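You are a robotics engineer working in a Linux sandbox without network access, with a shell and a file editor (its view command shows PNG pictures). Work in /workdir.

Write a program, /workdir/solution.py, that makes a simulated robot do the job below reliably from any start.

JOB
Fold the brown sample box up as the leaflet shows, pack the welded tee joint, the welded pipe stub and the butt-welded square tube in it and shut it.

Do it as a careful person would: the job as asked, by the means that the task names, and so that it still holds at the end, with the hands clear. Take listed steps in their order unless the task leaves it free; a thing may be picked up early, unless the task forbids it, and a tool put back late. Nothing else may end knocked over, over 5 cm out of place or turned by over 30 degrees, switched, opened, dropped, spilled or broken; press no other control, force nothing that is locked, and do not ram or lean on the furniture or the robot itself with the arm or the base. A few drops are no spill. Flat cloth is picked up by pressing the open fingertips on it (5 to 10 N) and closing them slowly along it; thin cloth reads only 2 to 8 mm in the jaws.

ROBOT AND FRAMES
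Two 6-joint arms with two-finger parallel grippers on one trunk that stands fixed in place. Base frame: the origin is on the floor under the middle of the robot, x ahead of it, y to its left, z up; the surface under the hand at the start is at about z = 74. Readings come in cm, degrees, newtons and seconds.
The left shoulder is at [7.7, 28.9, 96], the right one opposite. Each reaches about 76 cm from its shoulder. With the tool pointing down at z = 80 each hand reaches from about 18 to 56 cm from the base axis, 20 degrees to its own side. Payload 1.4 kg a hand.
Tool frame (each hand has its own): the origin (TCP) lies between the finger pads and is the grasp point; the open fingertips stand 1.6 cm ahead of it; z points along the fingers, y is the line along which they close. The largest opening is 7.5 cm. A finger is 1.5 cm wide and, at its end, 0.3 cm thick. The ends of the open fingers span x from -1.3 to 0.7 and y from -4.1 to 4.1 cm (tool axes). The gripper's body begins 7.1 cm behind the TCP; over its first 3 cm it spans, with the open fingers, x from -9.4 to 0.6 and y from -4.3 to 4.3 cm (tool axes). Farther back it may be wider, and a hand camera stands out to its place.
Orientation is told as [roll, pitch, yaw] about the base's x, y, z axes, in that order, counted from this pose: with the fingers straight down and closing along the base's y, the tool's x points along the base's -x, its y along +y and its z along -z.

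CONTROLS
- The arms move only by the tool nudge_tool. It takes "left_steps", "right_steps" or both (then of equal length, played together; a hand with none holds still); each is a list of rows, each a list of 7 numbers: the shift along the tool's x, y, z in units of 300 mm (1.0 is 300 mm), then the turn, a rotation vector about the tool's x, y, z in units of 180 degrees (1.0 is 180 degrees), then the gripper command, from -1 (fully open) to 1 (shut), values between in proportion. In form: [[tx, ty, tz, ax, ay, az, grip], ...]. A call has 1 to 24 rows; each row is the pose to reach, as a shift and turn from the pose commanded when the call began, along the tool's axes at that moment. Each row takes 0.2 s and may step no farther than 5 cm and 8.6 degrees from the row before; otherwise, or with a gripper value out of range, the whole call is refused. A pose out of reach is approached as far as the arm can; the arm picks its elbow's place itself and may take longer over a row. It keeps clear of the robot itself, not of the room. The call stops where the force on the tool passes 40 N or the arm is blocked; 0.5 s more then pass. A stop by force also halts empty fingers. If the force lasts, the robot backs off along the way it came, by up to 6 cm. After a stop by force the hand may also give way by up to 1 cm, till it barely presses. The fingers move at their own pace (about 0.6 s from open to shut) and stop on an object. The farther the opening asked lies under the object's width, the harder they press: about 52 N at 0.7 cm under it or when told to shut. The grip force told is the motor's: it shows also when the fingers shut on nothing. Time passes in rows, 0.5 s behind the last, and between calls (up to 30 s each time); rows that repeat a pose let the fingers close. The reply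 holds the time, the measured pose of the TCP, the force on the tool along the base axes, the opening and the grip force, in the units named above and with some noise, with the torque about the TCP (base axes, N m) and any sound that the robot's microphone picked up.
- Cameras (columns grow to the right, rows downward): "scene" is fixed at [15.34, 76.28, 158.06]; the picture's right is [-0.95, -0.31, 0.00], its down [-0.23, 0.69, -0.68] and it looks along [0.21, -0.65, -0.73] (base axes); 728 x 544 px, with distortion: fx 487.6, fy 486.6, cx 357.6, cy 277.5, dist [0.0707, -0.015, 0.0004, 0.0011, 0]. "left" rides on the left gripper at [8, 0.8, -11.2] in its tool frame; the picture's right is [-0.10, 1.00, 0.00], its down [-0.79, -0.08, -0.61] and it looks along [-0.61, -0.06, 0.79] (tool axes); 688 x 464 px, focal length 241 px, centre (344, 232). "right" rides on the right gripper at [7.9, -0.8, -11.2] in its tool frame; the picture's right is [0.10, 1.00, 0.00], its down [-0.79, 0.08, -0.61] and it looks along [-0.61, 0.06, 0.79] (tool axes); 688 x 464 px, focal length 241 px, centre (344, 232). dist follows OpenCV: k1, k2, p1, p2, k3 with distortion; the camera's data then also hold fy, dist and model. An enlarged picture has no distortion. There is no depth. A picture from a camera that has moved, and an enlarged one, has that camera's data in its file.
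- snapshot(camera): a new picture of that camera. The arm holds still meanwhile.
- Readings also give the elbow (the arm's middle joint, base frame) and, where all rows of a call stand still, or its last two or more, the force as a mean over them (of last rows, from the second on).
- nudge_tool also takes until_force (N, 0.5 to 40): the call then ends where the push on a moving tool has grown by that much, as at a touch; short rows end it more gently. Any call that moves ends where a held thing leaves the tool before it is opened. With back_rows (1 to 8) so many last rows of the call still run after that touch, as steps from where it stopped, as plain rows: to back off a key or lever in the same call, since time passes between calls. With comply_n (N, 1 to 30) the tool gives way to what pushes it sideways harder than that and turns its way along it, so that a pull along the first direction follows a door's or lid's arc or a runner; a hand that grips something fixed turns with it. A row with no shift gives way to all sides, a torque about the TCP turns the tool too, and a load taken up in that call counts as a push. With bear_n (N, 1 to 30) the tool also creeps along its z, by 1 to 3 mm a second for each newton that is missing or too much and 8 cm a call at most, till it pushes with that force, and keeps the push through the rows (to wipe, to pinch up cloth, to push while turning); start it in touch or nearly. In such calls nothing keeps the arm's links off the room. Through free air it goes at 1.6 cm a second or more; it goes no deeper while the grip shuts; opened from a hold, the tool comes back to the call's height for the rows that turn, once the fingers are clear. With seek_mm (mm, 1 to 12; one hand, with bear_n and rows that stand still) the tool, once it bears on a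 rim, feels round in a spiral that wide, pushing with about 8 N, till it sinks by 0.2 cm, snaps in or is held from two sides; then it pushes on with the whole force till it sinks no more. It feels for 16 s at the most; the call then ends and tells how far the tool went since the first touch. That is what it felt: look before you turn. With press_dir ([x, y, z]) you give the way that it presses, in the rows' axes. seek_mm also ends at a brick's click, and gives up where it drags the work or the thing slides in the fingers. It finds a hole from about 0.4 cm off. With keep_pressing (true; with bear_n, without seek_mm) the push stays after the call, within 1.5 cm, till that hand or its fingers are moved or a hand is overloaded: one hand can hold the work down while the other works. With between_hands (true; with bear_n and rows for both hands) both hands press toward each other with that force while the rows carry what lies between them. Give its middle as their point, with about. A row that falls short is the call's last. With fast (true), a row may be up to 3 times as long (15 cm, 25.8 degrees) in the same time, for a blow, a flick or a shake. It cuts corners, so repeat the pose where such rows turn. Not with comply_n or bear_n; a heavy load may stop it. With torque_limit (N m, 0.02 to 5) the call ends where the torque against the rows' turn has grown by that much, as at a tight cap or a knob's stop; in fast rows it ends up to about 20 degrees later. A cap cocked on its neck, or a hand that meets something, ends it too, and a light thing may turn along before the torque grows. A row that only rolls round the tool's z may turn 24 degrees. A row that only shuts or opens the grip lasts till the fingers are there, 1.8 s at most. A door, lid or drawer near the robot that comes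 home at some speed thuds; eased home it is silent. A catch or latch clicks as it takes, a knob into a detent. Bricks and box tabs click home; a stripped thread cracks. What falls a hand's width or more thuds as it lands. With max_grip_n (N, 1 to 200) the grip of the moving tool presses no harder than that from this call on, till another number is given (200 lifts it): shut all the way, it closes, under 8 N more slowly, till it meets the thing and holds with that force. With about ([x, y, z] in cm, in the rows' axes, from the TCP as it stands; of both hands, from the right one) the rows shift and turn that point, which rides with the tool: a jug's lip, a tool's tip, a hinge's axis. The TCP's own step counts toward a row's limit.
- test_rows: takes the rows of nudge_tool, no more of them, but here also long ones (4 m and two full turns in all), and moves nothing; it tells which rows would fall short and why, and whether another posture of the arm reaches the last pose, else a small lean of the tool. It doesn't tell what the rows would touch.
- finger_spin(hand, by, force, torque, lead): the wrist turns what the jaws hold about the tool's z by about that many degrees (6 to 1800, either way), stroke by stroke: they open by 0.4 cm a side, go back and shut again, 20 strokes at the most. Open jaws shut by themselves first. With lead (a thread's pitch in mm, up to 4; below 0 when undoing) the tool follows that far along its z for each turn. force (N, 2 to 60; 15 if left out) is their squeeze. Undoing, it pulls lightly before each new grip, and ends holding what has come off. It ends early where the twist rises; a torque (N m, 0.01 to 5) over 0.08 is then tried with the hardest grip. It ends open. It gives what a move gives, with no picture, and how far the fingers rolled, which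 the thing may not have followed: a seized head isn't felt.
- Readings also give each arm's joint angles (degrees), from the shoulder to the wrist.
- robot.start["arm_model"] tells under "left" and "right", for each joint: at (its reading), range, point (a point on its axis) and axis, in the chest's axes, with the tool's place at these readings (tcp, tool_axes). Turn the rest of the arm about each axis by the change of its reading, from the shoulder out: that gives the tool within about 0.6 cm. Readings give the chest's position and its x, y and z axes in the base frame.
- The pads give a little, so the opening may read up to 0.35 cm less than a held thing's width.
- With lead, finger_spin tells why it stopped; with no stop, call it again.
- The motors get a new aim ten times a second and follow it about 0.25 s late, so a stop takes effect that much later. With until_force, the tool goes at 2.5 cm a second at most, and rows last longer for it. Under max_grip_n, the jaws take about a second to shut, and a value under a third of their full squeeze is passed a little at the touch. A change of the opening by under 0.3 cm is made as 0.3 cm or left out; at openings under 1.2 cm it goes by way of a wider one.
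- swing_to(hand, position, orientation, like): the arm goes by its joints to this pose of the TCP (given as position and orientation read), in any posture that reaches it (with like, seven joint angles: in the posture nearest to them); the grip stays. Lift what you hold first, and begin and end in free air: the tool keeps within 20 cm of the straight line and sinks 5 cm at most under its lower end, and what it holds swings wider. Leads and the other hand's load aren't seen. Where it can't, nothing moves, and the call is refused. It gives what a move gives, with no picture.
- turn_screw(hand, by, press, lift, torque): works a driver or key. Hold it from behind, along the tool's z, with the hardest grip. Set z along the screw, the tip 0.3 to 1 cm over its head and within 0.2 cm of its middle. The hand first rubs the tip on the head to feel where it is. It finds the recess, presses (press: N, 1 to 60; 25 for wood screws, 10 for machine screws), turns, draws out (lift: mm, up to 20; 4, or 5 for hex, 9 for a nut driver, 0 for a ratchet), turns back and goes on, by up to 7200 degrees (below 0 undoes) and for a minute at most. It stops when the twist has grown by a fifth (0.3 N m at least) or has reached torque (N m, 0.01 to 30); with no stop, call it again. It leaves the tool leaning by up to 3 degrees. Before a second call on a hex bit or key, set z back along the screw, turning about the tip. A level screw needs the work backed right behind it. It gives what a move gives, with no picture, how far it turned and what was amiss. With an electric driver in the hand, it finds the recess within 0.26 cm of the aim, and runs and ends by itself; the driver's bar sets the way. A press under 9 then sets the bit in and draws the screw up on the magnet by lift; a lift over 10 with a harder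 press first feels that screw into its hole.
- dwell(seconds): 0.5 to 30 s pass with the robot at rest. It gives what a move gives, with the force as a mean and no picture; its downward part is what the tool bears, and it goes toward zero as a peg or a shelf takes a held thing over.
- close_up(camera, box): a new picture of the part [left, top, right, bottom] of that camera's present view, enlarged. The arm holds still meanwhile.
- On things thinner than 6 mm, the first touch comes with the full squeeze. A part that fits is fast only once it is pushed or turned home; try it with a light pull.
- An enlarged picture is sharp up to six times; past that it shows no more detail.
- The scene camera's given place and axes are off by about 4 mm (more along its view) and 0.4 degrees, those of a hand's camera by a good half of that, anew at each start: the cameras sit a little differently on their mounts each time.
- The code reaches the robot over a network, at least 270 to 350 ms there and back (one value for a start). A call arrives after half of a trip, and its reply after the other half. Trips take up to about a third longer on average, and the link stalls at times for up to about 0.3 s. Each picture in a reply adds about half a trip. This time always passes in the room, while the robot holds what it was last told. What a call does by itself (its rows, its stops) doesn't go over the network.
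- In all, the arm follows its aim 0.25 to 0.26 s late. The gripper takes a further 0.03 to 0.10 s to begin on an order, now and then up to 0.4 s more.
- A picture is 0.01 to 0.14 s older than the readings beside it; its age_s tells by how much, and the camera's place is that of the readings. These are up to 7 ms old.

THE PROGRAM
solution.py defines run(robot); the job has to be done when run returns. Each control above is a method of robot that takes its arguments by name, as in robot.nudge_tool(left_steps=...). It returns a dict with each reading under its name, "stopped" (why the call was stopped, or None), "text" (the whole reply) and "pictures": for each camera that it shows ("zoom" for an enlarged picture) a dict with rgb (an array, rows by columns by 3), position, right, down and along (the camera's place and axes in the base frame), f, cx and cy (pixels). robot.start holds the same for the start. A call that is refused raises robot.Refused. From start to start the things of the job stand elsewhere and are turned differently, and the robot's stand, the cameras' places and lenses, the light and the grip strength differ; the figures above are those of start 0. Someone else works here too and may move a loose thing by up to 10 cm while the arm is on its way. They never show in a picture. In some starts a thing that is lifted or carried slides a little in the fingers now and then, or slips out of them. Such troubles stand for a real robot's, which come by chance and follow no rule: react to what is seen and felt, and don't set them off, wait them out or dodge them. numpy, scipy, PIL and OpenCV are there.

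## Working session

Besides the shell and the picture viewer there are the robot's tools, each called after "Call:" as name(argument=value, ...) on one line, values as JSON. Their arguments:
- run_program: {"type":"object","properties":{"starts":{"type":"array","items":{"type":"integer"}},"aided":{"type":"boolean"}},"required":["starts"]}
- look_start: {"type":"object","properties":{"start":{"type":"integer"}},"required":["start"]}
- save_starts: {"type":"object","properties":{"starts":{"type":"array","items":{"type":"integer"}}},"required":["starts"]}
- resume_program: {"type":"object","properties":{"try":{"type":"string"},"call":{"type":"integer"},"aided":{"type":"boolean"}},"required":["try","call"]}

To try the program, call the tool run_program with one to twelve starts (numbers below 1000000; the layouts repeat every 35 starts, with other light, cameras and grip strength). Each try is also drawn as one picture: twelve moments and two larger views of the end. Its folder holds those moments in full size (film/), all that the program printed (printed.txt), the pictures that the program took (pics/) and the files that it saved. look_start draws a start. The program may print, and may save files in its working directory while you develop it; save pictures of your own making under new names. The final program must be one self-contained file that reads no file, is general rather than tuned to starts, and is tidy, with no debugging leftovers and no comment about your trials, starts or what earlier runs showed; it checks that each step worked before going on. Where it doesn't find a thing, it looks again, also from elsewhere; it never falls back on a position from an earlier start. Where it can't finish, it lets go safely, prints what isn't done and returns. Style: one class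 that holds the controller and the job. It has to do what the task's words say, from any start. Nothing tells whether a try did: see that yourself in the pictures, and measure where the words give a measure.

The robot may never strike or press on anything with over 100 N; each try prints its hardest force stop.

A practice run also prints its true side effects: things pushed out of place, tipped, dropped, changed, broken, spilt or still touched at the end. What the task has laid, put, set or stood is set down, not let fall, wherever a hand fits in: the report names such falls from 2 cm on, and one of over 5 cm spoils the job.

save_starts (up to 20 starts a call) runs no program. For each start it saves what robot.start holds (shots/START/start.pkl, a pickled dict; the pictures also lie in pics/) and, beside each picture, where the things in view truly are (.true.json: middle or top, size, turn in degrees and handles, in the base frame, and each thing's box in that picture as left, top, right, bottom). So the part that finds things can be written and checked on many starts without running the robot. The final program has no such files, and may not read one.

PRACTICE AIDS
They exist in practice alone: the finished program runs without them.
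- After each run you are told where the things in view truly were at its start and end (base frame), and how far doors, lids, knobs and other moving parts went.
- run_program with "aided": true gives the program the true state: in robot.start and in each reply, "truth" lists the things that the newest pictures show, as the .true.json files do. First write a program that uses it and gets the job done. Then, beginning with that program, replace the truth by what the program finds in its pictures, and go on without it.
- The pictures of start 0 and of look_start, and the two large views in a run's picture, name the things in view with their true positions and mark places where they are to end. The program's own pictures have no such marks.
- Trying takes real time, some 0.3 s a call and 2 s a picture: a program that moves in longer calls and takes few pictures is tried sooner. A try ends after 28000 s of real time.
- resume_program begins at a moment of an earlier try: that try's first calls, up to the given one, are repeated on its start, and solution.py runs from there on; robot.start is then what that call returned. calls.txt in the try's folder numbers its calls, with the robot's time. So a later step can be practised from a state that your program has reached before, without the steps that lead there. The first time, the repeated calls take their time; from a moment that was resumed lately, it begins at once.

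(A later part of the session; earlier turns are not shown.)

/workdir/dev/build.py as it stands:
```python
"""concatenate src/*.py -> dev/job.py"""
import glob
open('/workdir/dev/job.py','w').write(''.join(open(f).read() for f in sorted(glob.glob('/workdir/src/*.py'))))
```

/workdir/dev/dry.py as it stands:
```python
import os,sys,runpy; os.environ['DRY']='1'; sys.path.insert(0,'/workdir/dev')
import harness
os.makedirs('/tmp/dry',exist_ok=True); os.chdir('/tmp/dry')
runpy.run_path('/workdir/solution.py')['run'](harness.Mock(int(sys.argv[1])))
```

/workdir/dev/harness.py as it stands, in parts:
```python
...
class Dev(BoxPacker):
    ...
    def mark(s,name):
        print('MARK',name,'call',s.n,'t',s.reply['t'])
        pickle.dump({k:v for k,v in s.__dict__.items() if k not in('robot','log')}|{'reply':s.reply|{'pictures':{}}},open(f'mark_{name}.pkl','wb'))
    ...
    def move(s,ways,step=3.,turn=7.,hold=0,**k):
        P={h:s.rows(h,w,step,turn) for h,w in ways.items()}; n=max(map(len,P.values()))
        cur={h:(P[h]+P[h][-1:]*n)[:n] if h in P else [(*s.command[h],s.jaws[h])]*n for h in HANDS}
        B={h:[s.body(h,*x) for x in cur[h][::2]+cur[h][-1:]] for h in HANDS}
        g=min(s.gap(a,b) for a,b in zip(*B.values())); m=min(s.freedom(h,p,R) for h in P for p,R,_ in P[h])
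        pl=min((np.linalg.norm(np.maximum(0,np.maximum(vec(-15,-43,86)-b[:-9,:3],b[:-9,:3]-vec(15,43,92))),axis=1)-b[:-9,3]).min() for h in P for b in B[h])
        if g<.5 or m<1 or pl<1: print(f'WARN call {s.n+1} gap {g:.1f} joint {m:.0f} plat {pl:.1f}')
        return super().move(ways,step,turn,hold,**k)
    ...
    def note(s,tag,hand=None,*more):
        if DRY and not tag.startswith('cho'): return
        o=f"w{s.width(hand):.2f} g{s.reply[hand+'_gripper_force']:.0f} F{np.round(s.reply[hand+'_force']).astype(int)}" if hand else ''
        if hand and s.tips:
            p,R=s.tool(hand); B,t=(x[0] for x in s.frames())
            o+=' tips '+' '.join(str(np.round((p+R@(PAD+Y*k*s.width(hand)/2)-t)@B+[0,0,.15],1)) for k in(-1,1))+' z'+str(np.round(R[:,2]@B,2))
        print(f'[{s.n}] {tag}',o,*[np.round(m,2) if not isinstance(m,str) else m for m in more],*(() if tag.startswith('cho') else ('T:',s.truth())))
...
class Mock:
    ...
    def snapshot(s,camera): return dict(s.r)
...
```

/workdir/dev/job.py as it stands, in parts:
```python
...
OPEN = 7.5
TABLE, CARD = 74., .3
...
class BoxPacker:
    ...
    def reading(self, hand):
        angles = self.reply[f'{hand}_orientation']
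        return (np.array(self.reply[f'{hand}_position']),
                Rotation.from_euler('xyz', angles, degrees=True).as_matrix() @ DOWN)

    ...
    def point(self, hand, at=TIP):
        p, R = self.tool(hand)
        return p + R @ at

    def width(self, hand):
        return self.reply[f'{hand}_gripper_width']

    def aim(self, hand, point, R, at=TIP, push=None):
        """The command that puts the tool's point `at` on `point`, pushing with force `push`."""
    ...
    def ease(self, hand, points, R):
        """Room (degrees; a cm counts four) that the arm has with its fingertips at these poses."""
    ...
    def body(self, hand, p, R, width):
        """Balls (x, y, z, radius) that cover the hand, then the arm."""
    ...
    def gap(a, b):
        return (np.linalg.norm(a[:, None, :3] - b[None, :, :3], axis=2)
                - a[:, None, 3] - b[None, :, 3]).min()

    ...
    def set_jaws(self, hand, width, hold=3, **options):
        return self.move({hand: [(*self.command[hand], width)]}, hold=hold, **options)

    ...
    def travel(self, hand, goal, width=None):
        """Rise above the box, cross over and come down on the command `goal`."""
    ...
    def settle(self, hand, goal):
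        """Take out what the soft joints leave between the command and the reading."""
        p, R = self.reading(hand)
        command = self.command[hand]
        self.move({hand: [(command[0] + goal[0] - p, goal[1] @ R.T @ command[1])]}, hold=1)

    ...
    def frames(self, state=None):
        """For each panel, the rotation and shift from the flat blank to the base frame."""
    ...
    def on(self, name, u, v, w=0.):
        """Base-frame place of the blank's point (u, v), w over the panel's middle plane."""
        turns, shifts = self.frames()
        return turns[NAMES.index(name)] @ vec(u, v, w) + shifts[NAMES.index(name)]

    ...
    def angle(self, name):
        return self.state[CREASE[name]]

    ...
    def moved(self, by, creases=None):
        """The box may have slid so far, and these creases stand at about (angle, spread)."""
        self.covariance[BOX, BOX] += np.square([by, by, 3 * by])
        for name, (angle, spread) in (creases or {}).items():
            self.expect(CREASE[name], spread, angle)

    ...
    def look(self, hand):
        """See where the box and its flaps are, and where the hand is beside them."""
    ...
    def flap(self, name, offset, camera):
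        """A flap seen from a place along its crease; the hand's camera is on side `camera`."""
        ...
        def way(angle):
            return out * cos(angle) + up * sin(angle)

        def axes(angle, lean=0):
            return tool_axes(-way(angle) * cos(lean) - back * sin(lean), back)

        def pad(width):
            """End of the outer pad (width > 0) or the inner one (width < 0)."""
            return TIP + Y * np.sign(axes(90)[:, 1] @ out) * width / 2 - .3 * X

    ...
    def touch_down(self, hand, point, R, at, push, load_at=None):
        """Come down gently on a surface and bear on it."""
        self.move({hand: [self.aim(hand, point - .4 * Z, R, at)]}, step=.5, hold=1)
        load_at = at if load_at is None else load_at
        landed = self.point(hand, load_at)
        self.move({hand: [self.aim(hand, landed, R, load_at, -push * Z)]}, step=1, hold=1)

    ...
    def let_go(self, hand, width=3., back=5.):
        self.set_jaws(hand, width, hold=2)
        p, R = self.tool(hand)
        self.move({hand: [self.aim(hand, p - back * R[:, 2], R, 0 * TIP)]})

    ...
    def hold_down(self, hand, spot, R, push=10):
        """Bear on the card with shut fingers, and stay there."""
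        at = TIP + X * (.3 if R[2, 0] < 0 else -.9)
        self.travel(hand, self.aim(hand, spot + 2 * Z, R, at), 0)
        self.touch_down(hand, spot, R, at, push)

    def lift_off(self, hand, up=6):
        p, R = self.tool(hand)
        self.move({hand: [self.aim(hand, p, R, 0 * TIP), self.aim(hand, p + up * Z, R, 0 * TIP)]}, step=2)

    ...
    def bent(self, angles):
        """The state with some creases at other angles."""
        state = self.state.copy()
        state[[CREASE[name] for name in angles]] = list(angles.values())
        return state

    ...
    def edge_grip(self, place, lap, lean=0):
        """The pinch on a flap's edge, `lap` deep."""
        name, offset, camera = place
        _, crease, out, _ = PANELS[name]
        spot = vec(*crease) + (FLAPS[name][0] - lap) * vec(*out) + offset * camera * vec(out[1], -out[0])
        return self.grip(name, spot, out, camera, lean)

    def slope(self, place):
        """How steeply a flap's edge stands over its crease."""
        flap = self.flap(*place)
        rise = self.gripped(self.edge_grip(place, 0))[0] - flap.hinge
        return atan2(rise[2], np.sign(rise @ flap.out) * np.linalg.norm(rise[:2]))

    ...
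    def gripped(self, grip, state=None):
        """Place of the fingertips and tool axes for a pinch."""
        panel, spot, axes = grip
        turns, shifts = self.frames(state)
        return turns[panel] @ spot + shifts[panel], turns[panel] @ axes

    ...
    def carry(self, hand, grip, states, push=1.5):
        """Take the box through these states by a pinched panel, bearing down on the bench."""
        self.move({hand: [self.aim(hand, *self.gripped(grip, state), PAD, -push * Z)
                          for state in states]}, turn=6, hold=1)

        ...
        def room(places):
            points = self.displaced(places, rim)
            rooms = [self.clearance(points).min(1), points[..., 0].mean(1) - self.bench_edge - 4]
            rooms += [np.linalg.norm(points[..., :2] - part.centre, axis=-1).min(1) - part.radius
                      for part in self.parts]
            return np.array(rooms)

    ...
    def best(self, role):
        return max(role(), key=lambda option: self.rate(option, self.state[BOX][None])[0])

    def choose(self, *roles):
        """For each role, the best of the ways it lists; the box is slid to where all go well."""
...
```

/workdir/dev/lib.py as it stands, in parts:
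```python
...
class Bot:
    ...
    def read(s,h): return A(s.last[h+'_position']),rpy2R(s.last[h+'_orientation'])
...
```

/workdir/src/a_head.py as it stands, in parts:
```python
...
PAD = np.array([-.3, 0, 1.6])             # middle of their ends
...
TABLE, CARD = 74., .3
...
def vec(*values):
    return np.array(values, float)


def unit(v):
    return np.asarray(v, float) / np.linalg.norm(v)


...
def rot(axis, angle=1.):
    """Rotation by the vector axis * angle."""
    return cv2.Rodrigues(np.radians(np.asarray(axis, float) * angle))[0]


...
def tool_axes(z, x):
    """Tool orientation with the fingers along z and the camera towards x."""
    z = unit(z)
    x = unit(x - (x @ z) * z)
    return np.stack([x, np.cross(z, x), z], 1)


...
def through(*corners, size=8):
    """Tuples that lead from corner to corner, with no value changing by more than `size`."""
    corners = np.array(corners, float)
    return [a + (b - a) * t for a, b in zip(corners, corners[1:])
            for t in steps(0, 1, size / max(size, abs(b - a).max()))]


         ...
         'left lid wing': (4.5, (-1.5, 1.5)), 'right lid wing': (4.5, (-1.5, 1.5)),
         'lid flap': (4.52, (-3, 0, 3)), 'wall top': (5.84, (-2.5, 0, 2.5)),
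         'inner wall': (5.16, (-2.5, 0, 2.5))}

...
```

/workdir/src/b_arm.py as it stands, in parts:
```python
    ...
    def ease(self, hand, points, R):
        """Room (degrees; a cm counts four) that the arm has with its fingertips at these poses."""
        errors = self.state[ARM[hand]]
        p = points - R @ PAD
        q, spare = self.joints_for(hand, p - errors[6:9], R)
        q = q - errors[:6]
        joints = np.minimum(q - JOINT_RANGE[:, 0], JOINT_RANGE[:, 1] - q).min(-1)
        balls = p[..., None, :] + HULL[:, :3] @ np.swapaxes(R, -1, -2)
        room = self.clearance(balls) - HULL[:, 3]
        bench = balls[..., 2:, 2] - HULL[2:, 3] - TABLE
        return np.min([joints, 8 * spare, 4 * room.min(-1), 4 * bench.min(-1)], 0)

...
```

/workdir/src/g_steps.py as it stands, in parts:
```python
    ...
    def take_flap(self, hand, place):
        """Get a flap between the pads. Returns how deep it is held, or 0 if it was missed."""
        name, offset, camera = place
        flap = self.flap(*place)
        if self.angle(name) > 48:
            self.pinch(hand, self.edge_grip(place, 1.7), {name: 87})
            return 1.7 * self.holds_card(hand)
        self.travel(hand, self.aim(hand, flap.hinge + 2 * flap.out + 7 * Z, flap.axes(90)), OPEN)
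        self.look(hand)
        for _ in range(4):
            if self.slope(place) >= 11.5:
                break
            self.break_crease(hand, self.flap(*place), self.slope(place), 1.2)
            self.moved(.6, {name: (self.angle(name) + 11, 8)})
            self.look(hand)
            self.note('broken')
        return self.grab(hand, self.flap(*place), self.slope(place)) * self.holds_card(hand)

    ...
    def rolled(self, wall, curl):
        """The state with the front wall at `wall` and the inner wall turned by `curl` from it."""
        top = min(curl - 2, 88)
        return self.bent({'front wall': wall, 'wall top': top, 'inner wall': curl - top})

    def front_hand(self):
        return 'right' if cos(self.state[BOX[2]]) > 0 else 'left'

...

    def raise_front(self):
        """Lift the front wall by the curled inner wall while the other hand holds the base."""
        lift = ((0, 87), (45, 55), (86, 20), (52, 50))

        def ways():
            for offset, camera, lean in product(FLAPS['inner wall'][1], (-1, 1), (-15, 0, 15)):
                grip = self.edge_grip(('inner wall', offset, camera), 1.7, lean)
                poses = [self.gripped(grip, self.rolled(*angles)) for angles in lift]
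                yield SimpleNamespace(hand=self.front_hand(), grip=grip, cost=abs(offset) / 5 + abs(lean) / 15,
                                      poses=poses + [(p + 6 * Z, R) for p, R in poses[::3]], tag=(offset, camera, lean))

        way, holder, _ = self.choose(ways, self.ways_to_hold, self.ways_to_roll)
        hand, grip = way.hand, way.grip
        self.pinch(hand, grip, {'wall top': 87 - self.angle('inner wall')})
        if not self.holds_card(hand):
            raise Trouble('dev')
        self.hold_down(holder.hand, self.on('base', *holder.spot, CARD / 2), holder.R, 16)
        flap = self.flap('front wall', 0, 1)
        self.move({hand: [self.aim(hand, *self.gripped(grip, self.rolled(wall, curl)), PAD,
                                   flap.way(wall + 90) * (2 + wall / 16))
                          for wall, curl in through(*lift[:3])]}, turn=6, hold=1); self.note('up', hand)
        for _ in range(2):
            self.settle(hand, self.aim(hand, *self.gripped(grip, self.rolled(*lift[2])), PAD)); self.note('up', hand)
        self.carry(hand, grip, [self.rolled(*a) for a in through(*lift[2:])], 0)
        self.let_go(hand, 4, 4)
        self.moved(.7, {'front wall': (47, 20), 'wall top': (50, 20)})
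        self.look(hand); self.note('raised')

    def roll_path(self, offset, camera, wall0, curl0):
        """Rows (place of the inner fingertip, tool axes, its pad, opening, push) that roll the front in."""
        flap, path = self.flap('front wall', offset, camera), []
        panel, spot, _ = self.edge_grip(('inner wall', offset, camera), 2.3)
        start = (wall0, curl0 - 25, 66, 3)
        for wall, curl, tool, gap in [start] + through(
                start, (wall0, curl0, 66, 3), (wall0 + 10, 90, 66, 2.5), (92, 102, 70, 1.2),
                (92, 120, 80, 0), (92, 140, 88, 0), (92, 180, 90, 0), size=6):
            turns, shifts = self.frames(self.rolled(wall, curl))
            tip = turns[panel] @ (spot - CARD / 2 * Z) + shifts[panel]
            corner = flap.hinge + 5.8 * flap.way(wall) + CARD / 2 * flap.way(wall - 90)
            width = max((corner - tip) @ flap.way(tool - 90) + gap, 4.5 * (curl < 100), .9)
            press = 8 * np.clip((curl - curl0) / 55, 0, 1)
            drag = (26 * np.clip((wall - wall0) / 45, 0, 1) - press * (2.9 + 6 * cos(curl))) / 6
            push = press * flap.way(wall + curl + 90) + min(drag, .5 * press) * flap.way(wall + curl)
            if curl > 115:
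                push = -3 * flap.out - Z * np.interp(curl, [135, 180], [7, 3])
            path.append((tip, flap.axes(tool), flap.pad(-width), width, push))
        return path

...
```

Call:
resume_program(try="050_start27", call=137, aided=true)

```text
start 27: the program crashed; ended at 407 s after 51 calls; force stops 0; side effects: none; picture: runs/055_start27/film.png
truly, at the start (base frame, cm): brown sample box middle [42.6, 14.8, 74.1], turned 8.0 degrees; welded tee joint middle [27.0, -19.1, 75.3], turned 24.0 degrees; brown sample box inside top [42.5, 15.0, 74.3], turned 8.0 degrees; welded pipe stub middle [38.2, -19.8, 75.3], turned 172.0 degrees; butt-welded square tube middle [48.7, -13.4, 75.2], turned 116.0 degrees; brown sample box inner wall middle [44.8, -2.3, 74.1], turned to -0.0 degrees (shut 90.0, open 0.0); brown sample box left front ear middle [31.4, 2.0, 74.1], turned to -0.0 degrees (shut 90.0, open 0.0); brown sample box wall top middle [44.4, 0.7, 74.1], turned to -0.0 degrees (shut 90.0, open 0.0); brown sample box left side middle [29.9, 13.2, 74.1], turned to 0.0 degrees (shut 90.0, open 0.0); brown sample box front wall middle [44.1, 3.6, 74.1], turned to -0.0 degrees (shut 90.0, open 0.0); brown sample box left back ear middle [28.4, 24.3, 74.1], turned to 0.0 degrees (shut 90.0, open 0.0); brown sample box back wall middle [41.1, 26.1, 74.1], turned to -0.0 degrees (shut 90.0, open 0.0); brown sample box right front ear middle [56.7, 5.4, 74.1], turned to -0.0 degrees (shut 90.0, open 0.0); brown sample box left lid wing middle [27.9, 35.6, 74.1], turned to 0.0 degrees (shut 90.0, open 0.0); brown sample box right side middle [55.3, 16.5, 74.1], turned to 0.0 degrees (shut 90.0, open 0.0); brown sample box lid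 middle [39.6, 36.8, 74.1], turned to 0.0 degrees (shut 90.0, open 0.0)
truly, at the end (base frame, cm): brown sample box middle [40.8, 27.9, 74.1], turned -12.0 degrees; welded tee joint middle [27.0, -19.1, 75.3], turned 24.0 degrees; brown sample box inside top [40.8, 28.1, 74.3], turned -12.0 degrees; welded pipe stub middle [38.2, -19.8, 75.3], turned 172.0 degrees; butt-welded square tube middle [48.7, -13.4, 75.2], turned 116.0 degrees; brown sample box inner wall middle [37.6, 12.7, 76.8], turned to 51.3 degrees (shut 90.0, open 0.0); brown sample box wall top middle [37.8, 13.9, 74.3], turned to 18.2 degrees (shut 90.0, open 0.0); brown sample box front wall middle [38.5, 16.8, 74.2], turned to 0.0 degrees (shut 90.0, open 0.0); brown sample box left front ear middle [31.5, 20.8, 77.1], turned to 80.2 degrees (shut 90.0, open 0.0); brown sample box right front ear middle [46.4, 17.7, 77.1], turned to 80.5 degrees (shut 90.0, open 0.0); brown sample box left side middle [30.5, 30.1, 76.8], turned to 82.9 degrees (shut 90.0, open 0.0); brown sample box right side middle [51.0, 25.8, 76.8], turned to 83.1 degrees (shut 90.0, open 0.0); brown sample box left back ear middle [35.1, 38.1, 77.1], turned to 80.0 degrees (shut 90.0, open 0.0); brown sample box right back ear middle [50.0, 35.0, 77.1], turned to 80.1 degrees (shut 90.0, open 0.0); brown sample box back wall middle [43.1, 39.0, 74.1], turned to 0.0 degrees (shut 90.0, open 0.0); sample box leaflet middle [69.3, 19.0, 87.3], turned -86.0 degrees
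truly, parts that move: brown sample box inner wall turns from 90 (shut) to 0 (open) degrees: -0 at the start, -0.8 to 88.8 on the way, 51.3 at the end; brown sample box left front ear turns from 90 (shut) to 0 (open) degrees: -0 at the start, -2.1 to 154.8 on the way, 80.2 at the end; brown sample box wall top turns from 90 (shut) to 0 (open) degrees: -0 at the start, -0.1 to 37.9 on the way, 18.2 at the end; brown sample box left side turns from 90 (shut) to 0 (open) degrees: 0 at the start, 0 to 87.2 on the way, 82.9 at the end; brown sample box front wall turns from 90 (shut) to 0 (open) degrees: -0 at the start, -0.2 to 1.8 on the way, 0 at the end; brown sample box left back ear turns from 90 (shut) to 0 (open) degrees: 0 at the start, -2.2 to 154 on the way, 80 at the end; brown sample box back wall turns from 90 (shut) to 0 (open) degrees: -0 at the start, -0.2 to 0.3 on the way, 0 at the end; brown sample box right front ear turns from 90 (shut) to 0 (open) degrees: -0 at the start, -7.2 to 153.6 on the way, 80.5 at the end
[137] choose  9.0 9.0 [37.94 24.81 -7.08]
[137] chose  left ('wall top', 0, 1, 125) 9.0
[145] closed w6.69 g15 F[ 1 -6 21] T: LS=83 LFE=81 LBE=81 RS=83 RFE=81 RBE=81 |38.2,24.3,-7
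[146] rolled w5.28 g0 F[-2 -3 12] T: WT=4 LS=83 LFE=81 LBE=81 RS=87 RFE=112 RBE=81 |38.6,24.7,-8
[149] broken  T: WT=4 LS=83 LFE=81 LBE=81 RS=83 RFE=81 RBE=81 |38.6,24.8,-8
[154] closed w6.55 g7 F[-1 -3 21] T: WT=4 LS=83 LFE=81 LBE=81 RS=83 RFE=81 RBE=81 |38.6,24.5,-8
[155] rolled w5.30 g0 F[-3 -2 13] T: WT=4 LS=83 LFE=81 LBE=81 RS=86 RFE=111 RBE=81 |39.0,24.9,-9
[158] broken  T: WT=4 LS=83 LFE=81 LBE=81 RS=83 RFE=81 RBE=81 |39.1,25.0,-9
[163] closed w6.69 g11 F[ 1 -5 22] T: WT=5 LS=83 LFE=81 LBE=81 RS=83 RFE=81 RBE=81 |39.0,24.8,-9
[164] rolled w5.47 g0 F[-2 -2 11] T: WT=7 LS=83 LFE=81 LBE=80 RS=88 RFE=105 RBE=81 |39.9,25.7,-11
[167] broken  T: WT=7 LS=83 LFE=81 LBE=80 RS=83 RFE=81 RBE=81 |39.9,25.7,-11
[172] closed w6.59 g12 F[ 0 -5 21] T: WT=7 LS=83 LFE=81 LBE=80 RS=83 RFE=81 RBE=80 |39.9,25.5,-11
[173] rolled w5.40 g0 F[ 2 -2  9] T: WT=8 LS=83 LFE=81 LBE=80 RS=86 RFE=103 RBE=80 |40.8,26.8,-12
[176] broken  T: WT=8 LS=83 LFE=81 LBE=80 RS=83 RFE=81 RBE=80 |40.8,26.8,-12
[181] grabbed w0.63 g22 F[ 1 -2  1] 0.81 T: FW=2 WT=29 IW=30 LS=83 LFE=80 LBE=80 RS=83 RFE=81 RBE=80 |41.0,28.9,-11
[183] top w0.19 g53 F[-2  0  2] T: WT=35 IW=89 LS=83 LFE=80 LBE=80 RS=83 RFE=80 RBE=80 |40.9,27.9,-12
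[188] look [241, 86] [ 0.1 -0.1  0. ] WT+44 IW-51 BAD
[188] swung  T: WT=18 IW=51 LS=83 LFE=80 LBE=80 RS=83 RFE=80 RBE=80 |40.8,27.9,-12
Traceback (most recent call last):
  File "solution.py", line 5, in run
    b.fold_flap(['wall top'],(125,),50); b.mark('curled')
    ~~~~~~~~~~~^^^^^^^^^^^^^^^^^^^^^^^^
  File "/workdir/dev/job.py", line 1125, in fold_flap
    raise Trouble('dev')
job.Trouble: dev
```

```bash
cd /workdir
python3 - <<'E'
s=open('src/a_head.py').read()
s=s.replace("""'lid flap': (4.52, (-3, 0, 3)), 'wall top': (5.84, (-2.5, 0, 2.5)),
         'inner wall': (5.16, (-2.5, 0, 2.5))}""","""'lid flap': (4.52, (-3, 0, 3)), 'inner wall': (5.16, (-2.5, 0, 2.5))}""")
open('src/a_head.py','w').write(s)
s=open('src/g_steps.py').read()
s=s.replace("""self.slope(place), 1.2)""","""self.slope(place), .35 if name == 'inner wall' else 1.2)""")
s=s.replace("""        top = min(curl - 2, 88)
""","""        top = np.interp(curl, [130, 180], [5, 90])
""")
s=s.replace("""{'wall top': 87 - self.angle('inner wall')})""","""{'inner wall': 87 - self.angle('wall top')})""")
s=s.replace("""'wall top': (50, 20)})""","""'inner wall': (60, 20), 'wall top': (3, 3)})""")
open('src/g_steps.py','w').write(s)
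E
cat > /tmp/t.py <<'E'
import os,sys; os.environ['DRY']='1'; sys.path.insert(0,'/workdir/dev')
from harness import *
b=Dev(Mock(27),('054_start27','sq'))
b.state=b.bent({'front wall':90,'wall top':90,'inner wall':90})
B,t=(x[0] for x in b.frames())
rb=b.body('right',*b.reading('right'),1)
res=[]
for u,tilt,lean,roll in product(range(-8,9,2),(20,30,40,50),(-20,-10,0,10,20),range(0,360,30)):
    z=B@unit(vec(np.tan(np.radians(lean)),-np.tan(np.radians(tilt)),-1))
    R=tool_axes(z,B@X)@rot(Z,roll)
    p=t+B@vec(u,-8.1,5.9)
    e=b.ease('left',p[None],R[None])[0]
    if e<3: continue
    lb=b.body('left',*b.aim('left',p,R,PAD),0)
    low=(lb[4:,2]-lb[4:,3]).min()-TABLE
    res.append((round(min(b.gap(lb,rb),2),1),-np.hypot(tilt,lean),u,tilt,lean,roll,round(e),round(low,1),round(b.gap(lb,rb),1)))
res.sort(reverse=True)
for r in res[:25]: print(*r)
E
python3 /tmp/t.py
```

```text
2 -50.0 -8 50 0 0 5 6.0 2.0
2 -50.99019513592785 -8 50 -10 0 6 6.0 2.3
1.9 -50.99019513592785 -8 50 10 150 4 5.9 1.9
1.9 -50.99019513592785 -8 50 -10 120 3 4.0 1.9
1.6 -50.99019513592785 -6 50 10 0 5 6.0 1.6
1.5 -50.0 -6 50 0 0 8 6.0 1.5
1.4 -41.23105625617661 -8 40 -10 120 6 5.8 1.4
1.4 -50.0 -8 50 0 150 8 5.9 1.4
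1.2 -41.23105625617661 -8 40 10 150 6 6.0 1.2
1.1 -53.85164807134504 8 50 -20 180 27 5.9 1.1
1.1 -53.85164807134504 -6 50 20 150 7 5.9 1.1
1.0 -41.23105625617661 -8 40 -10 0 4 6.1 1.0
1.0 -50.99019513592785 -8 50 -10 150 14 5.7 1.0
1.0 -53.85164807134504 -8 50 -20 120 10 3.7 1.0
0.9 -50.99019513592785 8 50 -10 150 20 5.7 0.9
0.9 -53.85164807134504 8 50 -20 150 18 5.2 0.9
0.7 -31.622776601683793 -8 30 10 150 9 6.0 0.7
0.7 -31.622776601683793 -8 30 -10 120 6 6.1 0.7
0.7 -40.0 -6 40 0 0 6 6.1 0.7
0.7 -44.721359549995796 -6 40 20 150 8 5.9 0.7
0.7 -50.99019513592785 -6 50 10 150 11 5.9 0.7
0.6 -40.0 -8 40 0 0 9 6.1 0.6
0.6 -50.99019513592785 8 50 -10 180 30 5.9 0.6
0.6 -50.99019513592785 -6 50 -10 120 6 4.0 0.6
0.6 -53.85164807134504 8 50 -20 210 33 5.9 0.6
```

```bash
cd /workdir
python3 - <<'E'
s=open('src/g_steps.py').read()
s=s.replace("""        top = np.interp(curl, [130, 180], [5, 90])
""","""        top = np.clip(curl - 45, 0, 90)
""")
s=s.replace("lift = ((0, 87), (45, 55), (86, 20), (52, 50))","lift = ((0, 87), (45, 40), (86, 10), (86, -25), (60, 5))")
a=s.index("        self.move({hand: [self.aim(hand, *self.gripped(grip, self.rolled(wall, curl)), PAD,")
b=s.index("    def roll_path")
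s=s[:a]+"""        self.move({hand: [self.aim(hand, *self.gripped(grip, self.rolled(wall, curl)), PAD,
                                   flap.way(wall + 90) * (2 + wall / 16))
                          for wall, curl in through(*lift[:4])]}, turn=6, hold=1); self.note('up', hand)
        self.carry(hand, grip, [self.rolled(*a) for a in through(*lift[3:])], 0)
        self.let_go(hand, 4, 4)
        self.moved(.7, {'front wall': (47, 20), 'inner wall': (15, 20), 'wall top': (0, 3)})
        self.look(hand); self.note('raised')

"""+s[b:]
open('src/g_steps.py','w').write(s)
E
cat > solution.py <<'E'
import sys; sys.path.insert(0,'/workdir/dev')
from harness import *
def run(robot):
    b=Dev(robot,('050_start27','curled')); b.tips=True
    b.raise_front(); b.mark('raised')
    hand='right'; flap=b.flap('front wall',2.5,1)
    wall0,curl0=b.angle('front wall'),b.angle('wall top')+b.angle('inner wall')
    panel,spot,_=b.edge_grip(('inner wall',2.5,1),1.3)
    def on_wall(wall,curl):
        turns,shifts=b.frames(b.rolled(wall,curl)); return turns[panel]@(spot-CARD/2*Z)+shifts[panel]
    def row(tip,tool,w,push): return (*b.aim(hand,tip,flap.axes(tool),flap.pad(-w),push),w)
    start=row(on_wall(wall0,curl0)+2.5*flap.out,75,2,0*Z)
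    b.travel(hand,start[:2],2)
    K=((wall0,curl0,75,2,0),(88,curl0+25,75,4,3),(90,70,78,6,5),(90,100,82,6.5,6))
    for k0,k1 in zip(K,K[1:]):
        b.move({hand:[row(on_wall(w,c),t,wd,f*flap.way(w+c+90)) for w,c,t,wd,f in through(k0,k1,size=6)]},hold=1); b.note('p1',hand)
    b.mark('over')
    def inside(d,z): return flap.hinge-d*flap.out+(z-.15)*Z
    for d,z,t,w,f in ((4.4,4,88,6,8),(4.2,2.8,90,5,10),(3.5,2.2,90,3.7,9),(2.4,1.8,90,2.6,7),(1.6,1.7,90,1.8,5),(.8,1.5,90,.9,3)):
        b.move({hand:[row(inside(d,z),t,w,-f*Z)]},step=.5,turn=3,hold=2,max_grip_n=40); b.note('p2',hand)
    b.move({hand:[row(b.point(hand,flap.pad(-b.width(hand))),90,0,0*Z)]},hold=3,max_grip_n=200); b.note('sq',hand); b.mark('sq')
    b.set_jaws(hand,3.5); b.note('open',hand); b.lift_off(hand,9); b.note('done',hand); b.snapshot(hand)
E
python3 dev/dry.py 27 2>&1 | tail
```

```text
[180] choose  -27.75 7.99 [34.5 16.   0. ]
[190] choose  7.99 7.99 [34.5 16.   0. ]
[190] chose  right (0, 1, 15) 8.0
[190] chose  left (-1, 0, 30) 9.0
[190] chose  right (2.5, 1) 7.99
MARK raised call 205 t 393.0
MARK over call 209 t 393.0
MARK sq call 216 t 393.0
```

Call:
resume_program(try="050_start27", call=180, aided=true)

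```text
start 27: the program crashed; ended at 474 s after 37 calls; force stops 0; side effects: sample box is still touched; sample box front is still touched; sample box roll is still touched; sample box inner is still touched; picture: runs/056_start27/film.png
truly, at the start (base frame, cm): brown sample box middle [42.6, 14.8, 74.1], turned 8.0 degrees; welded tee joint middle [27.0, -19.1, 75.3], turned 24.0 degrees; brown sample box inside top [42.5, 15.0, 74.3], turned 8.0 degrees; welded pipe stub middle [38.2, -19.8, 75.3], turned 172.0 degrees; butt-welded square tube middle [48.7, -13.4, 75.2], turned 116.0 degrees; brown sample box inner wall middle [44.8, -2.3, 74.1], turned to -0.0 degrees (shut 90.0, open 0.0); brown sample box left front ear middle [31.4, 2.0, 74.1], turned to -0.0 degrees (shut 90.0, open 0.0); brown sample box wall top middle [44.4, 0.7, 74.1], turned to -0.0 degrees (shut 90.0, open 0.0); brown sample box left side middle [29.9, 13.2, 74.1], turned to 0.0 degrees (shut 90.0, open 0.0); brown sample box front wall middle [44.1, 3.6, 74.1], turned to -0.0 degrees (shut 90.0, open 0.0); brown sample box left back ear middle [28.4, 24.3, 74.1], turned to 0.0 degrees (shut 90.0, open 0.0); brown sample box back wall middle [41.1, 26.1, 74.1], turned to -0.0 degrees (shut 90.0, open 0.0); brown sample box right front ear middle [56.7, 5.4, 74.1], turned to -0.0 degrees (shut 90.0, open 0.0); brown sample box left lid wing middle [27.9, 35.6, 74.1], turned to 0.0 degrees (shut 90.0, open 0.0); brown sample box right side middle [55.3, 16.5, 74.1], turned to 0.0 degrees (shut 90.0, open 0.0); brown sample box lid middle [39.6, 36.8, 74.1], turned to 0.0 degrees (shut 90.0, open 0.0)
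truly, at the end (base frame, cm): brown sample box middle [35.9, 16.2, 74.1], turned 0.0 degrees; brown sample box inside top [35.9, 16.4, 74.3], turned 0.0 degrees; welded pipe stub middle [38.2, -19.8, 75.3], turned 172.0 degrees; butt-welded square tube middle [48.7, -13.4, 75.2], turned 116.0 degrees; brown sample box front wall middle [35.9, 7.4, 76.8], turned to 86.2 degrees (shut 90.0, open 0.0); brown sample box wall top middle [35.9, 7.2, 79.8], turned to 0.4 degrees (shut 90.0, open 0.0); brown sample box left front ear middle [28.3, 7.8, 77.2], turned to 88.9 degrees (shut 90.0, open 0.0); brown sample box inner wall middle [35.9, 9.5, 81.2], turned to 68.0 degrees (shut 90.0, open 0.0); brown sample box left back ear middle [28.2, 25.0, 77.1], turned to 80.1 degrees (shut 90.0, open 0.0); brown sample box back wall middle [35.8, 27.5, 74.1], turned to 0.1 degrees (shut 90.0, open 0.0); brown sample box left side middle [25.4, 16.2, 76.8], turned to 82.6 degrees (shut 90.0, open 0.0); brown sample box right front ear middle [43.5, 7.9, 77.2], turned to 88.9 degrees (shut 90.0, open 0.0); brown sample box right back ear middle [43.5, 25.1, 77.1], turned to 80.2 degrees (shut 90.0, open 0.0); brown sample box right side middle [46.4, 16.3, 76.8], turned to 82.6 degrees (shut 90.0, open 0.0); brown sample box lid middle [35.8, 38.3, 74.2], turned to -0.1 degrees (shut 90.0, open 0.0); brown sample box left lid wing middle [24.0, 38.6, 74.2], turned to 0.1 degrees (shut 90.0, open 0.0)
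truly, parts that move: brown sample box inner wall turns from 90 (shut) to 0 (open) degrees: -0 at the start, -28.6 to 97.2 on the way, 68 at the end; brown sample box left front ear turns from 90 (shut) to 0 (open) degrees: -0 at the start, -0 to 98.8 on the way, 88.9 at the end; brown sample box wall top turns from 90 (shut) to 0 (open) degrees: -0 at the start, -2.3 to 10.5 on the way, 0.4 at the end; brown sample box left side turns from 90 (shut) to 0 (open) degrees: 0 at the start, 0 to 86.9 on the way, 82.6 at the end; brown sample box front wall turns from 90 (shut) to 0 (open) degrees: -0 at the start, -0.1 to 91.7 on the way, 86.2 at the end; brown sample box left back ear turns from 90 (shut) to 0 (open) degrees: 0 at the start, 0 to 80.3 on the way, 80.1 at the end; brown sample box back wall turns from 90 (shut) to 0 (open) degrees: -0 at the start, -0.1 to 0.1 on the way, 0.1 at the end; brown sample box right front ear turns from 90 (shut) to 0 (open) degrees: -0 at the start, -0 to 98.7 on the way, 88.9 at the end
0.    0.21 -0.98] T: FW=91 WT=10 IW=70 LS=79 LFE=92 LBE=80 RS=79 RFE=92 RBE=80 |35.9,16.2,0
[209] p1 w6.57 g0 F[0 0 6] tips [ -2.2 -10.9   4.8] [-2.2 -4.4  5.7] z[-0.    0.14 -0.99] T: FW=91 WT=10 IW=90 LS=79 LFE=92 LBE=80 RS=79 RFE=92 RBE=80 |35.9,16.2,0
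MARK over call 209 t 460.2
[210] p2 w5.97 g0 F[-1 -2 11] tips [ -2.2 -10.4   4.9] [-2.2 -4.5  5.2] z[-0.01  0.04 -1.  ] T: FW=91 WT=10 IW=97 LS=80 LFE=91 LBE=80 RS=80 RFE=91 RBE=80 |35.9,16.2,0
[211] p2 w4.98 g2 F[-6 -6  5] tips [ -2.2 -10.    0.8] [-2.2 -5.   0.7] z[ 0.   -0.04 -1.  ] T: FW=77 WT=4 IW=73 LS=83 LFE=87 LBE=80 RS=83 RFE=87 RBE=80 |35.9,16.2,0
[212] p2 w4.18 g36 F[ 0 -1  5] tips [-2.1 -9.7  0.8] [-2.2 -5.5  0.7] z[ 0.01 -0.03 -1.  ] T: FW=79 WT=4 IW=71 LS=83 LFE=88 LBE=80 RS=83 RFE=88 RBE=80 |35.9,16.2,0
[213] p2 w4.16 g35 F[1 0 4] tips [-2.1 -9.9  0.8] [-2.2 -5.7  0.7] z[ 0.01 -0.02 -1.  ] T: FW=77 WT=4 IW=73 LS=83 LFE=87 LBE=80 RS=83 RFE=87 RBE=80 |35.9,16.2,0
[214] p2 w4.16 g35 F[-2  1  3] tips [ -2.1 -10.    0.8] [-2.2 -5.8  0.7] z[ 0.01 -0.01 -1.  ] T: FW=76 WT=4 IW=73 LS=83 LFE=87 LBE=80 RS=83 RFE=87 RBE=80 |35.9,16.2,0
[215] p2 w4.16 g34 F[ 0 -1  2] tips [ -2.1 -10.1   0.7] [-2.2 -6.   0.7] z[ 0.01  0.   -1.  ] T: FW=73 WT=5 IW=74 LS=83 LFE=87 LBE=80 RS=83 RFE=86 RBE=80 |35.9,16.2,0
[216] sq w4.12 g50 F[7 8 0] tips [ -3.2 -10.   -0.1] [-3.3 -5.9 -0.4] z[-0.05 -0.09 -0.99] T: FW=90 WT=-2 IW=68 LS=83 LFE=90 LBE=80 RS=83 RFE=90 RBE=80 |35.9,16.2,0
MARK sq call 216 t 472.4
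[217] open w4.10 g50 F[6 6 4] tips [-2.  -8.7  1.1] [-2.1 -4.6  1. ] z[-0.   -0.03 -1.  ] T: FW=86 IW=68 LS=83 LFE=89 LBE=80 RS=83 RFE=89 RBE=80 |35.9,16.2,0
Traceback (most recent call last):
  File "solution.py", line 22, in run
    b.set_jaws(hand,3.5); b.note('open',hand); b.lift_off(hand,9); b.note('done',hand); b.snapshot(hand)
                                               ~~~~~~~~~~^^^^^^^^
  File "/workdir/dev/job.py", line 928, in lift_off
    self.move({hand: [self.aim(hand, p, R, 0 * TIP), self.aim(hand, p + up * Z, R, 0 * TIP)]}, step=2)
                                                     ~~~~~~~~^^^^^^^^^^^^^^^^^^^^^^^^^^^^^^
  File "/workdir/dev/job.py", line 227, in aim
    raise Trouble(f'the {hand} hand cannot reach {point.round()}')
job.Trouble: the right hand cannot reach [33. 10. 86.]
```

```bash
cd /workdir && head -12 runs/056_start27/printed.txt
```

```text
[180] choose  -27.75 7.99 [34.5 16.   0. ]
[185] pinched w0.21 g52 F[ 0 -1  0] tips [-10.2   0.6   3.2] [-10.    0.6   3.2] z[ 0.04  0.03 -1.  ] T: IW=68 LS=87 LFE=81 LBE=80 RS=83 RFE=81 RBE=80 |38.7,25.9,-6
[190] choose  7.58 7.58 [35.28 16.4   0.37]
[190] chose  right (0, 1, 15) 7.79
[190] chose  left (-1, 0, 30) 9.0
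[190] chose  right (2.5, 1) 7.58
[196] pinched w0.23 g38 F[ 0 -2  1] tips [  0.3 -14.8   3.7] [  0.3 -14.6   3.7] z[ 0.26  0.05 -0.96] T: WT=4 IW=82 LS=83 LFE=80 LBE=80 RS=83 RFE=81 RBE=80 |35.8,16.1,0
[200] up w0.23 g38 F[ 3 -2 -2] tips [ 0.2 -9.7  9.2] [ 0.2 -9.5  9.3] z[ 0.26  0.49 -0.83] T: FW=92 WT=-2 IW=-29 LS=80 LFE=99 LBE=80 RS=80 RFE=99 RBE=80 |35.9,16.2,0
[205] raised  T: FW=48 IW=6 LS=80 LFE=81 LBE=80 RS=80 RFE=81 RBE=80 |35.9,16.2,0
MARK raised call 205 t 447.8
[207] p1 w4.07 g0 F[-1 -3  1] tips [ -2.3 -10.2   8.2] [-2.3 -6.2  9.3] z[ 0.01  0.27 -0.96] T: FW=91 WT=6 IW=35 LS=79 LFE=91 LBE=80 RS=79 RFE=91 RBE=80 |35.9,16.2,0
[208] p1 w5.97 g0 F[4 2 2] tips [ -2.2 -10.3   5.9] [-2.2 -4.4  7.2] z[ 0.    0.21 -0.98] T: FW=91 WT=10 IW=70 LS=79 LFE=92 LBE=80 RS=79 RFE=92 RBE=80 |35.9,16.2,0
```

```bash
cd /workdir
python3 - <<'E'
s=open('src/g_steps.py').read()
a=s.index("    def raise_front")
s=s[:a]+'''    def lift_path(self, offset, camera, wall0):
        """Rows (place, tool axes, point of the tool, opening, push) that lift the front by its edge."""
        flap, path = self.flap('front wall', offset, camera), []
        for wall, lap, inward, up in through((wall0, .3, 7, -3), (wall0 + 6, .3, 7, 1), (wall0 + 15, .4, 6, 1),
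                                             (45, .8, 4, 0), (65, 1.3, 3.5, 0), (88, 1.5, 4, 0), size=4):
            edge = flap.hinge + 11.15 * flap.way(wall) + CARD / 2 * flap.way(wall - 90)
            path.append((edge + (CARD - lap) * Z, flap.axes(87), flap.pad(OPEN), OPEN, up * Z - inward * flap.out))
        return path

    def roll_path(self, offset, camera, wall0):
        """Rows (place, tool axes, point of the tool, opening, push) that roll the front in."""
        flap, path = self.flap('front wall', offset, camera), []
        panel, spot, _ = self.edge_grip(('inner wall', offset, camera), 1.7)
        for wall, curl, tool, width, press in through(
                (wall0 - 12, 0, 75, 2, 0), (wall0, 0, 75, 2, 0), (88, 12, 75, 4, 3),
                (90, 60, 78, 6, 5), (90, 95, 82, 6, 6), size=6):
            turns, shifts = self.frames(self.rolled(wall, curl))
            path.append((turns[panel] @ (spot - CARD / 2 * Z) + shifts[panel], flap.axes(tool),
                         flap.pad(-width), width, press * flap.way(wall + curl + 90)))
        for inside, height, tool, width, press in through(
                (4.1, 5, 84, 5.6, 7), (3.9, 4, 88, 4.6, 8), (3.7, 2.6, 90, 4, 9), (2.4, 1.9, 90, 2.6, 6),
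                (1.6, 1.7, 90, 1.8, 4), (.8, 1.6, 90, .9, 2), size=.7):
            path.append((flap.hinge - inside * flap.out + height * Z, flap.axes(tool),
                         flap.pad(-width), width, -press * Z))
        return path

    def ways_along(self, path, *arguments):
        for offset, camera in product((-2.5, 0, 2.5), (-1, 1)):
            poses = [(p + R @ (PAD - at), R) for p, R, at, _, _ in path(offset, camera, *arguments)[::4]]
            yield SimpleNamespace(hand=self.front_hand(), place=(offset, camera), cost=abs(offset - 2.5) / 5,
                                  poses=poses + [(p + 6 * Z, R) for p, R in poses[::2]], tag=(offset, camera))

    def commands(self, hand, path):
        return [(*self.aim(hand, p, R, at, push), width) for p, R, at, width, push in path]

    def raise_front(self):
        """Lift the front wall by its edge while the other hand holds the base."""
        way, holder, _ = self.choose(lambda: self.ways_along(self.lift_path, 0), self.ways_to_hold,
                                     lambda: self.ways_along(self.roll_path, 48))
        hand = way.hand
        p, R, at, width, _ = self.lift_path(*way.place, 0)[0]
        self.travel(hand, self.aim(hand, p + 6 * Z, R, at), width)
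        self.look(hand)
        self.hold_down(holder.hand, self.on('base', *holder.spot, CARD / 2), holder.R, 20); self.mark('held')
        self.lift_front(way)

    def lift_front(self, way):
        hand, flap = way.hand, self.flap('front wall', *way.place)
        path = self.lift_path(*way.place, 0)
        p, R, at, width, _ = path[0]
        start = p * [1, 1, 0] + TABLE * Z + .8 * flap.out
        near = self.aim(hand, start + 1.3 * Z, R, at)
        self.move({hand: [near]}, step=1.5, hold=1)
        self.settle(hand, near)
        self.touch_down(hand, start, R, at, 3); self.note('down', hand)
        path = self.commands(hand, path)
        self.move({hand: path[:1]}, step=.7, hold=2); self.note('against', hand)
        for part in np.array_split(np.arange(1, len(path)), 5):
            self.move({hand: [path[i] for i in part]}, hold=0); self.note('lift', hand)
        back = self.lift_path(*way.place, 0)[-12:][::-2]
        self.move({hand: [self.aim(hand, p, R, at) for p, R, at, _, _ in back]})
        self.lift_off(hand, 5)
        self.moved(.7, {'front wall': (40, 20)})
        self.look(hand); self.note('raised')

    def roll_front(self):
        way = self.best(lambda: self.ways_along(self.roll_path, self.angle('front wall')))
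        hand = way.hand
        path = self.commands(hand, self.roll_path(*way.place, self.angle('front wall')))
        self.travel(hand, path[0][:2], path[0][2])
        for part in np.array_split(np.arange(1, len(path)), 10):
            self.move({hand: [path[i] for i in part]}, hold=0); self.note('roll', hand)
        self.set_jaws(hand, 0); self.note('squeezed', hand); self.mark('sq')
        self.let_go(hand, 3.5, 6); self.note('done')
'''
s=s.replace("top = np.clip(curl - 45, 0, 90)","top = np.clip(curl - 10, curl / 2, 90)")
open('src/g_steps.py','w').write(s)
E
cat > solution.py <<'E'
import sys; sys.path.insert(0,'/workdir/dev')
from harness import *
def run(robot):
    b=Dev(robot,('050_start27','ears')); b.tips=True
    b.raise_front(); b.mark('raised')
    if b.angle('front wall')<30: return
    b.roll_front()
E
python3 dev/dry.py 27 2>&1 | tail -12
```

```text
[137] choose  -45.09 8.05 [ 33.  13. -21.]
[147] choose  8.05 8.05 [ 33.  13. -21.]
[147] chose  right (2.5, -1) 8.29
[147] chose  left (-1, 0, 30) 9.0
[147] chose  right (2.5, -1) 8.05
MARK held call 156 t 302.6
MARK raised call 170 t 302.6
MARK sq call 182 t 302.6
```

```bash
cd /workdir && python3 - <<'E'
s=open('src/b_arm.py').read()
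s=s.replace("""        return np.min([joints, 8 * spare, 4 * room.min(-1), 4 * bench.min(-1)], 0)""","""        footing = np.where(points[..., 2] < TABLE + .5, points[..., 0] - self.bench_edge - 1, 9)
        return np.min([joints, 8 * spare, 4 * room.min(-1), 4 * bench.min(-1), 4 * footing], 0)""")
open('src/b_arm.py','w').write(s)
E
python3 dev/dry.py 27 2>&1 | tail -12
```

```text
[137] choose  -45.09 8.05 [ 33.  13. -21.]
[147] choose  8.05 8.05 [ 33.  13. -21.]
[147] chose  right (2.5, -1) 8.29
[147] chose  left (-1, 0, 30) 9.0
[147] chose  right (2.5, -1) 8.05
MARK held call 156 t 302.6
MARK raised call 170 t 302.6
MARK sq call 182 t 302.6
```

Call:
resume_program(try="050_start27", call=137, aided=true)

```text
start 27: the program ran to its end; ended at 376 s after 33 calls; force stops 0; side effects: sample box is still touched; picture: runs/057_start27/film.png
truly, at the start (base frame, cm): brown sample box middle [42.6, 14.8, 74.1], turned 8.0 degrees; welded tee joint middle [27.0, -19.1, 75.3], turned 24.0 degrees; brown sample box inside top [42.5, 15.0, 74.3], turned 8.0 degrees; welded pipe stub middle [38.2, -19.8, 75.3], turned 172.0 degrees; butt-welded square tube middle [48.7, -13.4, 75.2], turned 116.0 degrees; brown sample box inner wall middle [44.8, -2.3, 74.1], turned to -0.0 degrees (shut 90.0, open 0.0); brown sample box left front ear middle [31.4, 2.0, 74.1], turned to -0.0 degrees (shut 90.0, open 0.0); brown sample box wall top middle [44.4, 0.7, 74.1], turned to -0.0 degrees (shut 90.0, open 0.0); brown sample box left side middle [29.9, 13.2, 74.1], turned to 0.0 degrees (shut 90.0, open 0.0); brown sample box front wall middle [44.1, 3.6, 74.1], turned to -0.0 degrees (shut 90.0, open 0.0); brown sample box left back ear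 middle [28.4, 24.3, 74.1], turned to 0.0 degrees (shut 90.0, open 0.0); brown sample box back wall middle [41.1, 26.1, 74.1], turned to -0.0 degrees (shut 90.0, open 0.0); brown sample box right front ear middle [56.7, 5.4, 74.1], turned to -0.0 degrees (shut 90.0, open 0.0); brown sample box left lid wing middle [27.9, 35.6, 74.1], turned to 0.0 degrees (shut 90.0, open 0.0); brown sample box right side middle [55.3, 16.5, 74.1], turned to 0.0 degrees (shut 90.0, open 0.0); brown sample box lid middle [39.6, 36.8, 74.1], turned to 0.0 degrees (shut 90.0, open 0.0)
truly, at the end (base frame, cm): brown sample box middle [33.6, 13.1, 74.1], turned -21.0 degrees; welded tee joint middle [27.0, -19.1, 75.3], turned 24.0 degrees; brown sample box inside top [33.6, 13.2, 74.3], turned -21.0 degrees; welded pipe stub middle [38.2, -19.8, 75.3], turned 172.0 degrees; butt-welded square tube middle [48.7, -13.4, 75.2], turned 116.0 degrees; brown sample box back wall middle [37.6, 23.7, 74.1], turned to 0.1 degrees (shut 90.0, open 0.0); brown sample box left back ear middle [29.5, 24.0, 77.1], turned to 81.0 degrees (shut 90.0, open 0.0); brown sample box left side middle [23.8, 16.8, 76.8], turned to 83.0 degrees (shut 90.0, open 0.0); brown sample box right back ear middle [43.7, 18.6, 77.1], turned to 81.1 degrees (shut 90.0, open 0.0); brown sample box right side middle [43.3, 9.4, 76.8], turned to 83.3 degrees (shut 90.0, open 0.0); brown sample box right front ear middle [37.6, 2.2, 77.1], turned to 81.1 degrees (shut 90.0, open 0.0); brown sample box left front ear middle [23.4, 7.5, 77.1], turned to 81.1 degrees (shut 90.0, open 0.0); brown sample box front wall middle [29.6, 2.5, 74.2], turned to 0.4 degrees (shut 90.0, open 0.0); brown sample box wall top middle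 [28.5, -0.3, 74.2], turned to -0.4 degrees (shut 90.0, open 0.0); brown sample box inner wall middle [27.5, -3.1, 74.2], turned to -0.2 degrees (shut 90.0, open 0.0); brown sample box lid middle [41.4, 33.8, 74.2], turned to -0.1 degrees (shut 90.0, open 0.0)
truly, parts that move: brown sample box inner wall turns from 90 (shut) to 0 (open) degrees: -0 at the start, -0.2 to 6.5 on the way, -0.2 at the end; brown sample box left front ear turns from 90 (shut) to 0 (open) degrees: -0 at the start, -0 to 81.2 on the way, 81.1 at the end; brown sample box wall top turns from 90 (shut) to 0 (open) degrees: -0 at the start, -0.4 to 7.3 on the way, -0.4 at the end; brown sample box left side turns from 90 (shut) to 0 (open) degrees: 0 at the start, 0 to 83.2 on the way, 83 at the end; brown sample box front wall turns from 90 (shut) to 0 (open) degrees: -0 at the start, -0 to 10.1 on the way, 0.4 at the end; brown sample box left back ear turns from 90 (shut) to 0 (open) degrees: 0 at the start, 0 to 81 on the way, 81 at the end; brown sample box back wall turns from 90 (shut) to 0 (open) degrees: -0 at the start, -0.5 to 0.1 on the way, 0.1 at the end; brown sample box right front ear turns from 90 (shut) to 0 (open) degrees: -0 at the start, -0 to 81.3 on the way, 81.1 at the end
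[137] choose  -45.09 8.05 [ 33.  13. -21.]
[142] pinched w0.21 g52 F[ 0 -1  0] tips [10.1  0.1  3.2] [10.3  0.1  3.2] z[-0.04  0.   -1.  ] T: LS=83 LFE=81 LBE=81 RS=88 RFE=81 RBE=81 |38.3,24.5,-7
[147] choose  8.03 8.03 [ 33.22  13.35 -20.83]
[147] chose  right (2.5, -1) 8.18
[147] chose  left (-1, 0, 30) 9.0
[147] chose  right (2.5, -1) 8.03
MARK held call 156 t 351.2
[160] down w7.50 g0 F[0 0 3] tips [  2.4 -13.    0.6] [  2.4 -20.5   0.2] z[-0.    0.05 -1.  ] T: LS=83 LFE=81 LBE=81 RS=83 RFE=81 RBE=81 |33.5,13.0,-21
[161] against w7.50 g0 F[-2 -4  0] tips [  2.1 -11.8   0.9] [  2.1 -19.3   0.4] z[-0.02  0.07 -1.  ] T: FW=2 LS=83 LFE=81 LBE=81 RS=83 RFE=81 RBE=81 |33.5,13.0,-21
[162] lift w7.50 g1 F[-3 -7 -1] tips [  2.2 -11.4   3.8] [  2.3 -18.8   3.4] z[-0.01  0.06 -1.  ] T: FW=10 WT=7 IW=6 LS=83 LFE=81 LBE=81 RS=83 RFE=81 RBE=81 |33.6,13.1,-21
[163] lift w7.50 g0 F[-1  0  0] tips [ 2.9 -6.3  8.6] [  3.1 -13.7   7.1] z[ 0.02  0.2  -0.98] T: LS=83 LFE=81 LBE=81 RS=83 RFE=81 RBE=81 |33.6,13.1,-21
[164] lift w7.50 g0 F[-4 -6  0] tips [ 2.7 -4.5 10.4] [  2.9 -11.9   9.1] z[ 0.01  0.18 -0.98] T: LS=83 LFE=81 LBE=81 RS=83 RFE=81 RBE=81 |33.6,13.1,-21
[165] lift w7.50 g0 F[-2 -4 -1] tips [ 2.6 -1.7 11.6] [ 2.8 -9.1 10.3] z[ 0.01  0.17 -0.99] T: LS=83 LFE=81 LBE=81 RS=83 RFE=81 RBE=81 |33.6,13.1,-21
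[166] lift w7.50 g0 F[-3 -4  0] tips [ 2.4  1.4 12.1] [ 2.7 -6.  10.8] z[ 0.01  0.17 -0.98] T: LS=83 LFE=81 LBE=81 RS=83 RFE=81 RBE=81 |33.6,13.1,-21
[170] raised  T: LS=83 LFE=81 LBE=81 RS=83 RFE=81 RBE=81 |33.6,13.1,-21
MARK raised call 170 t 374.8
```

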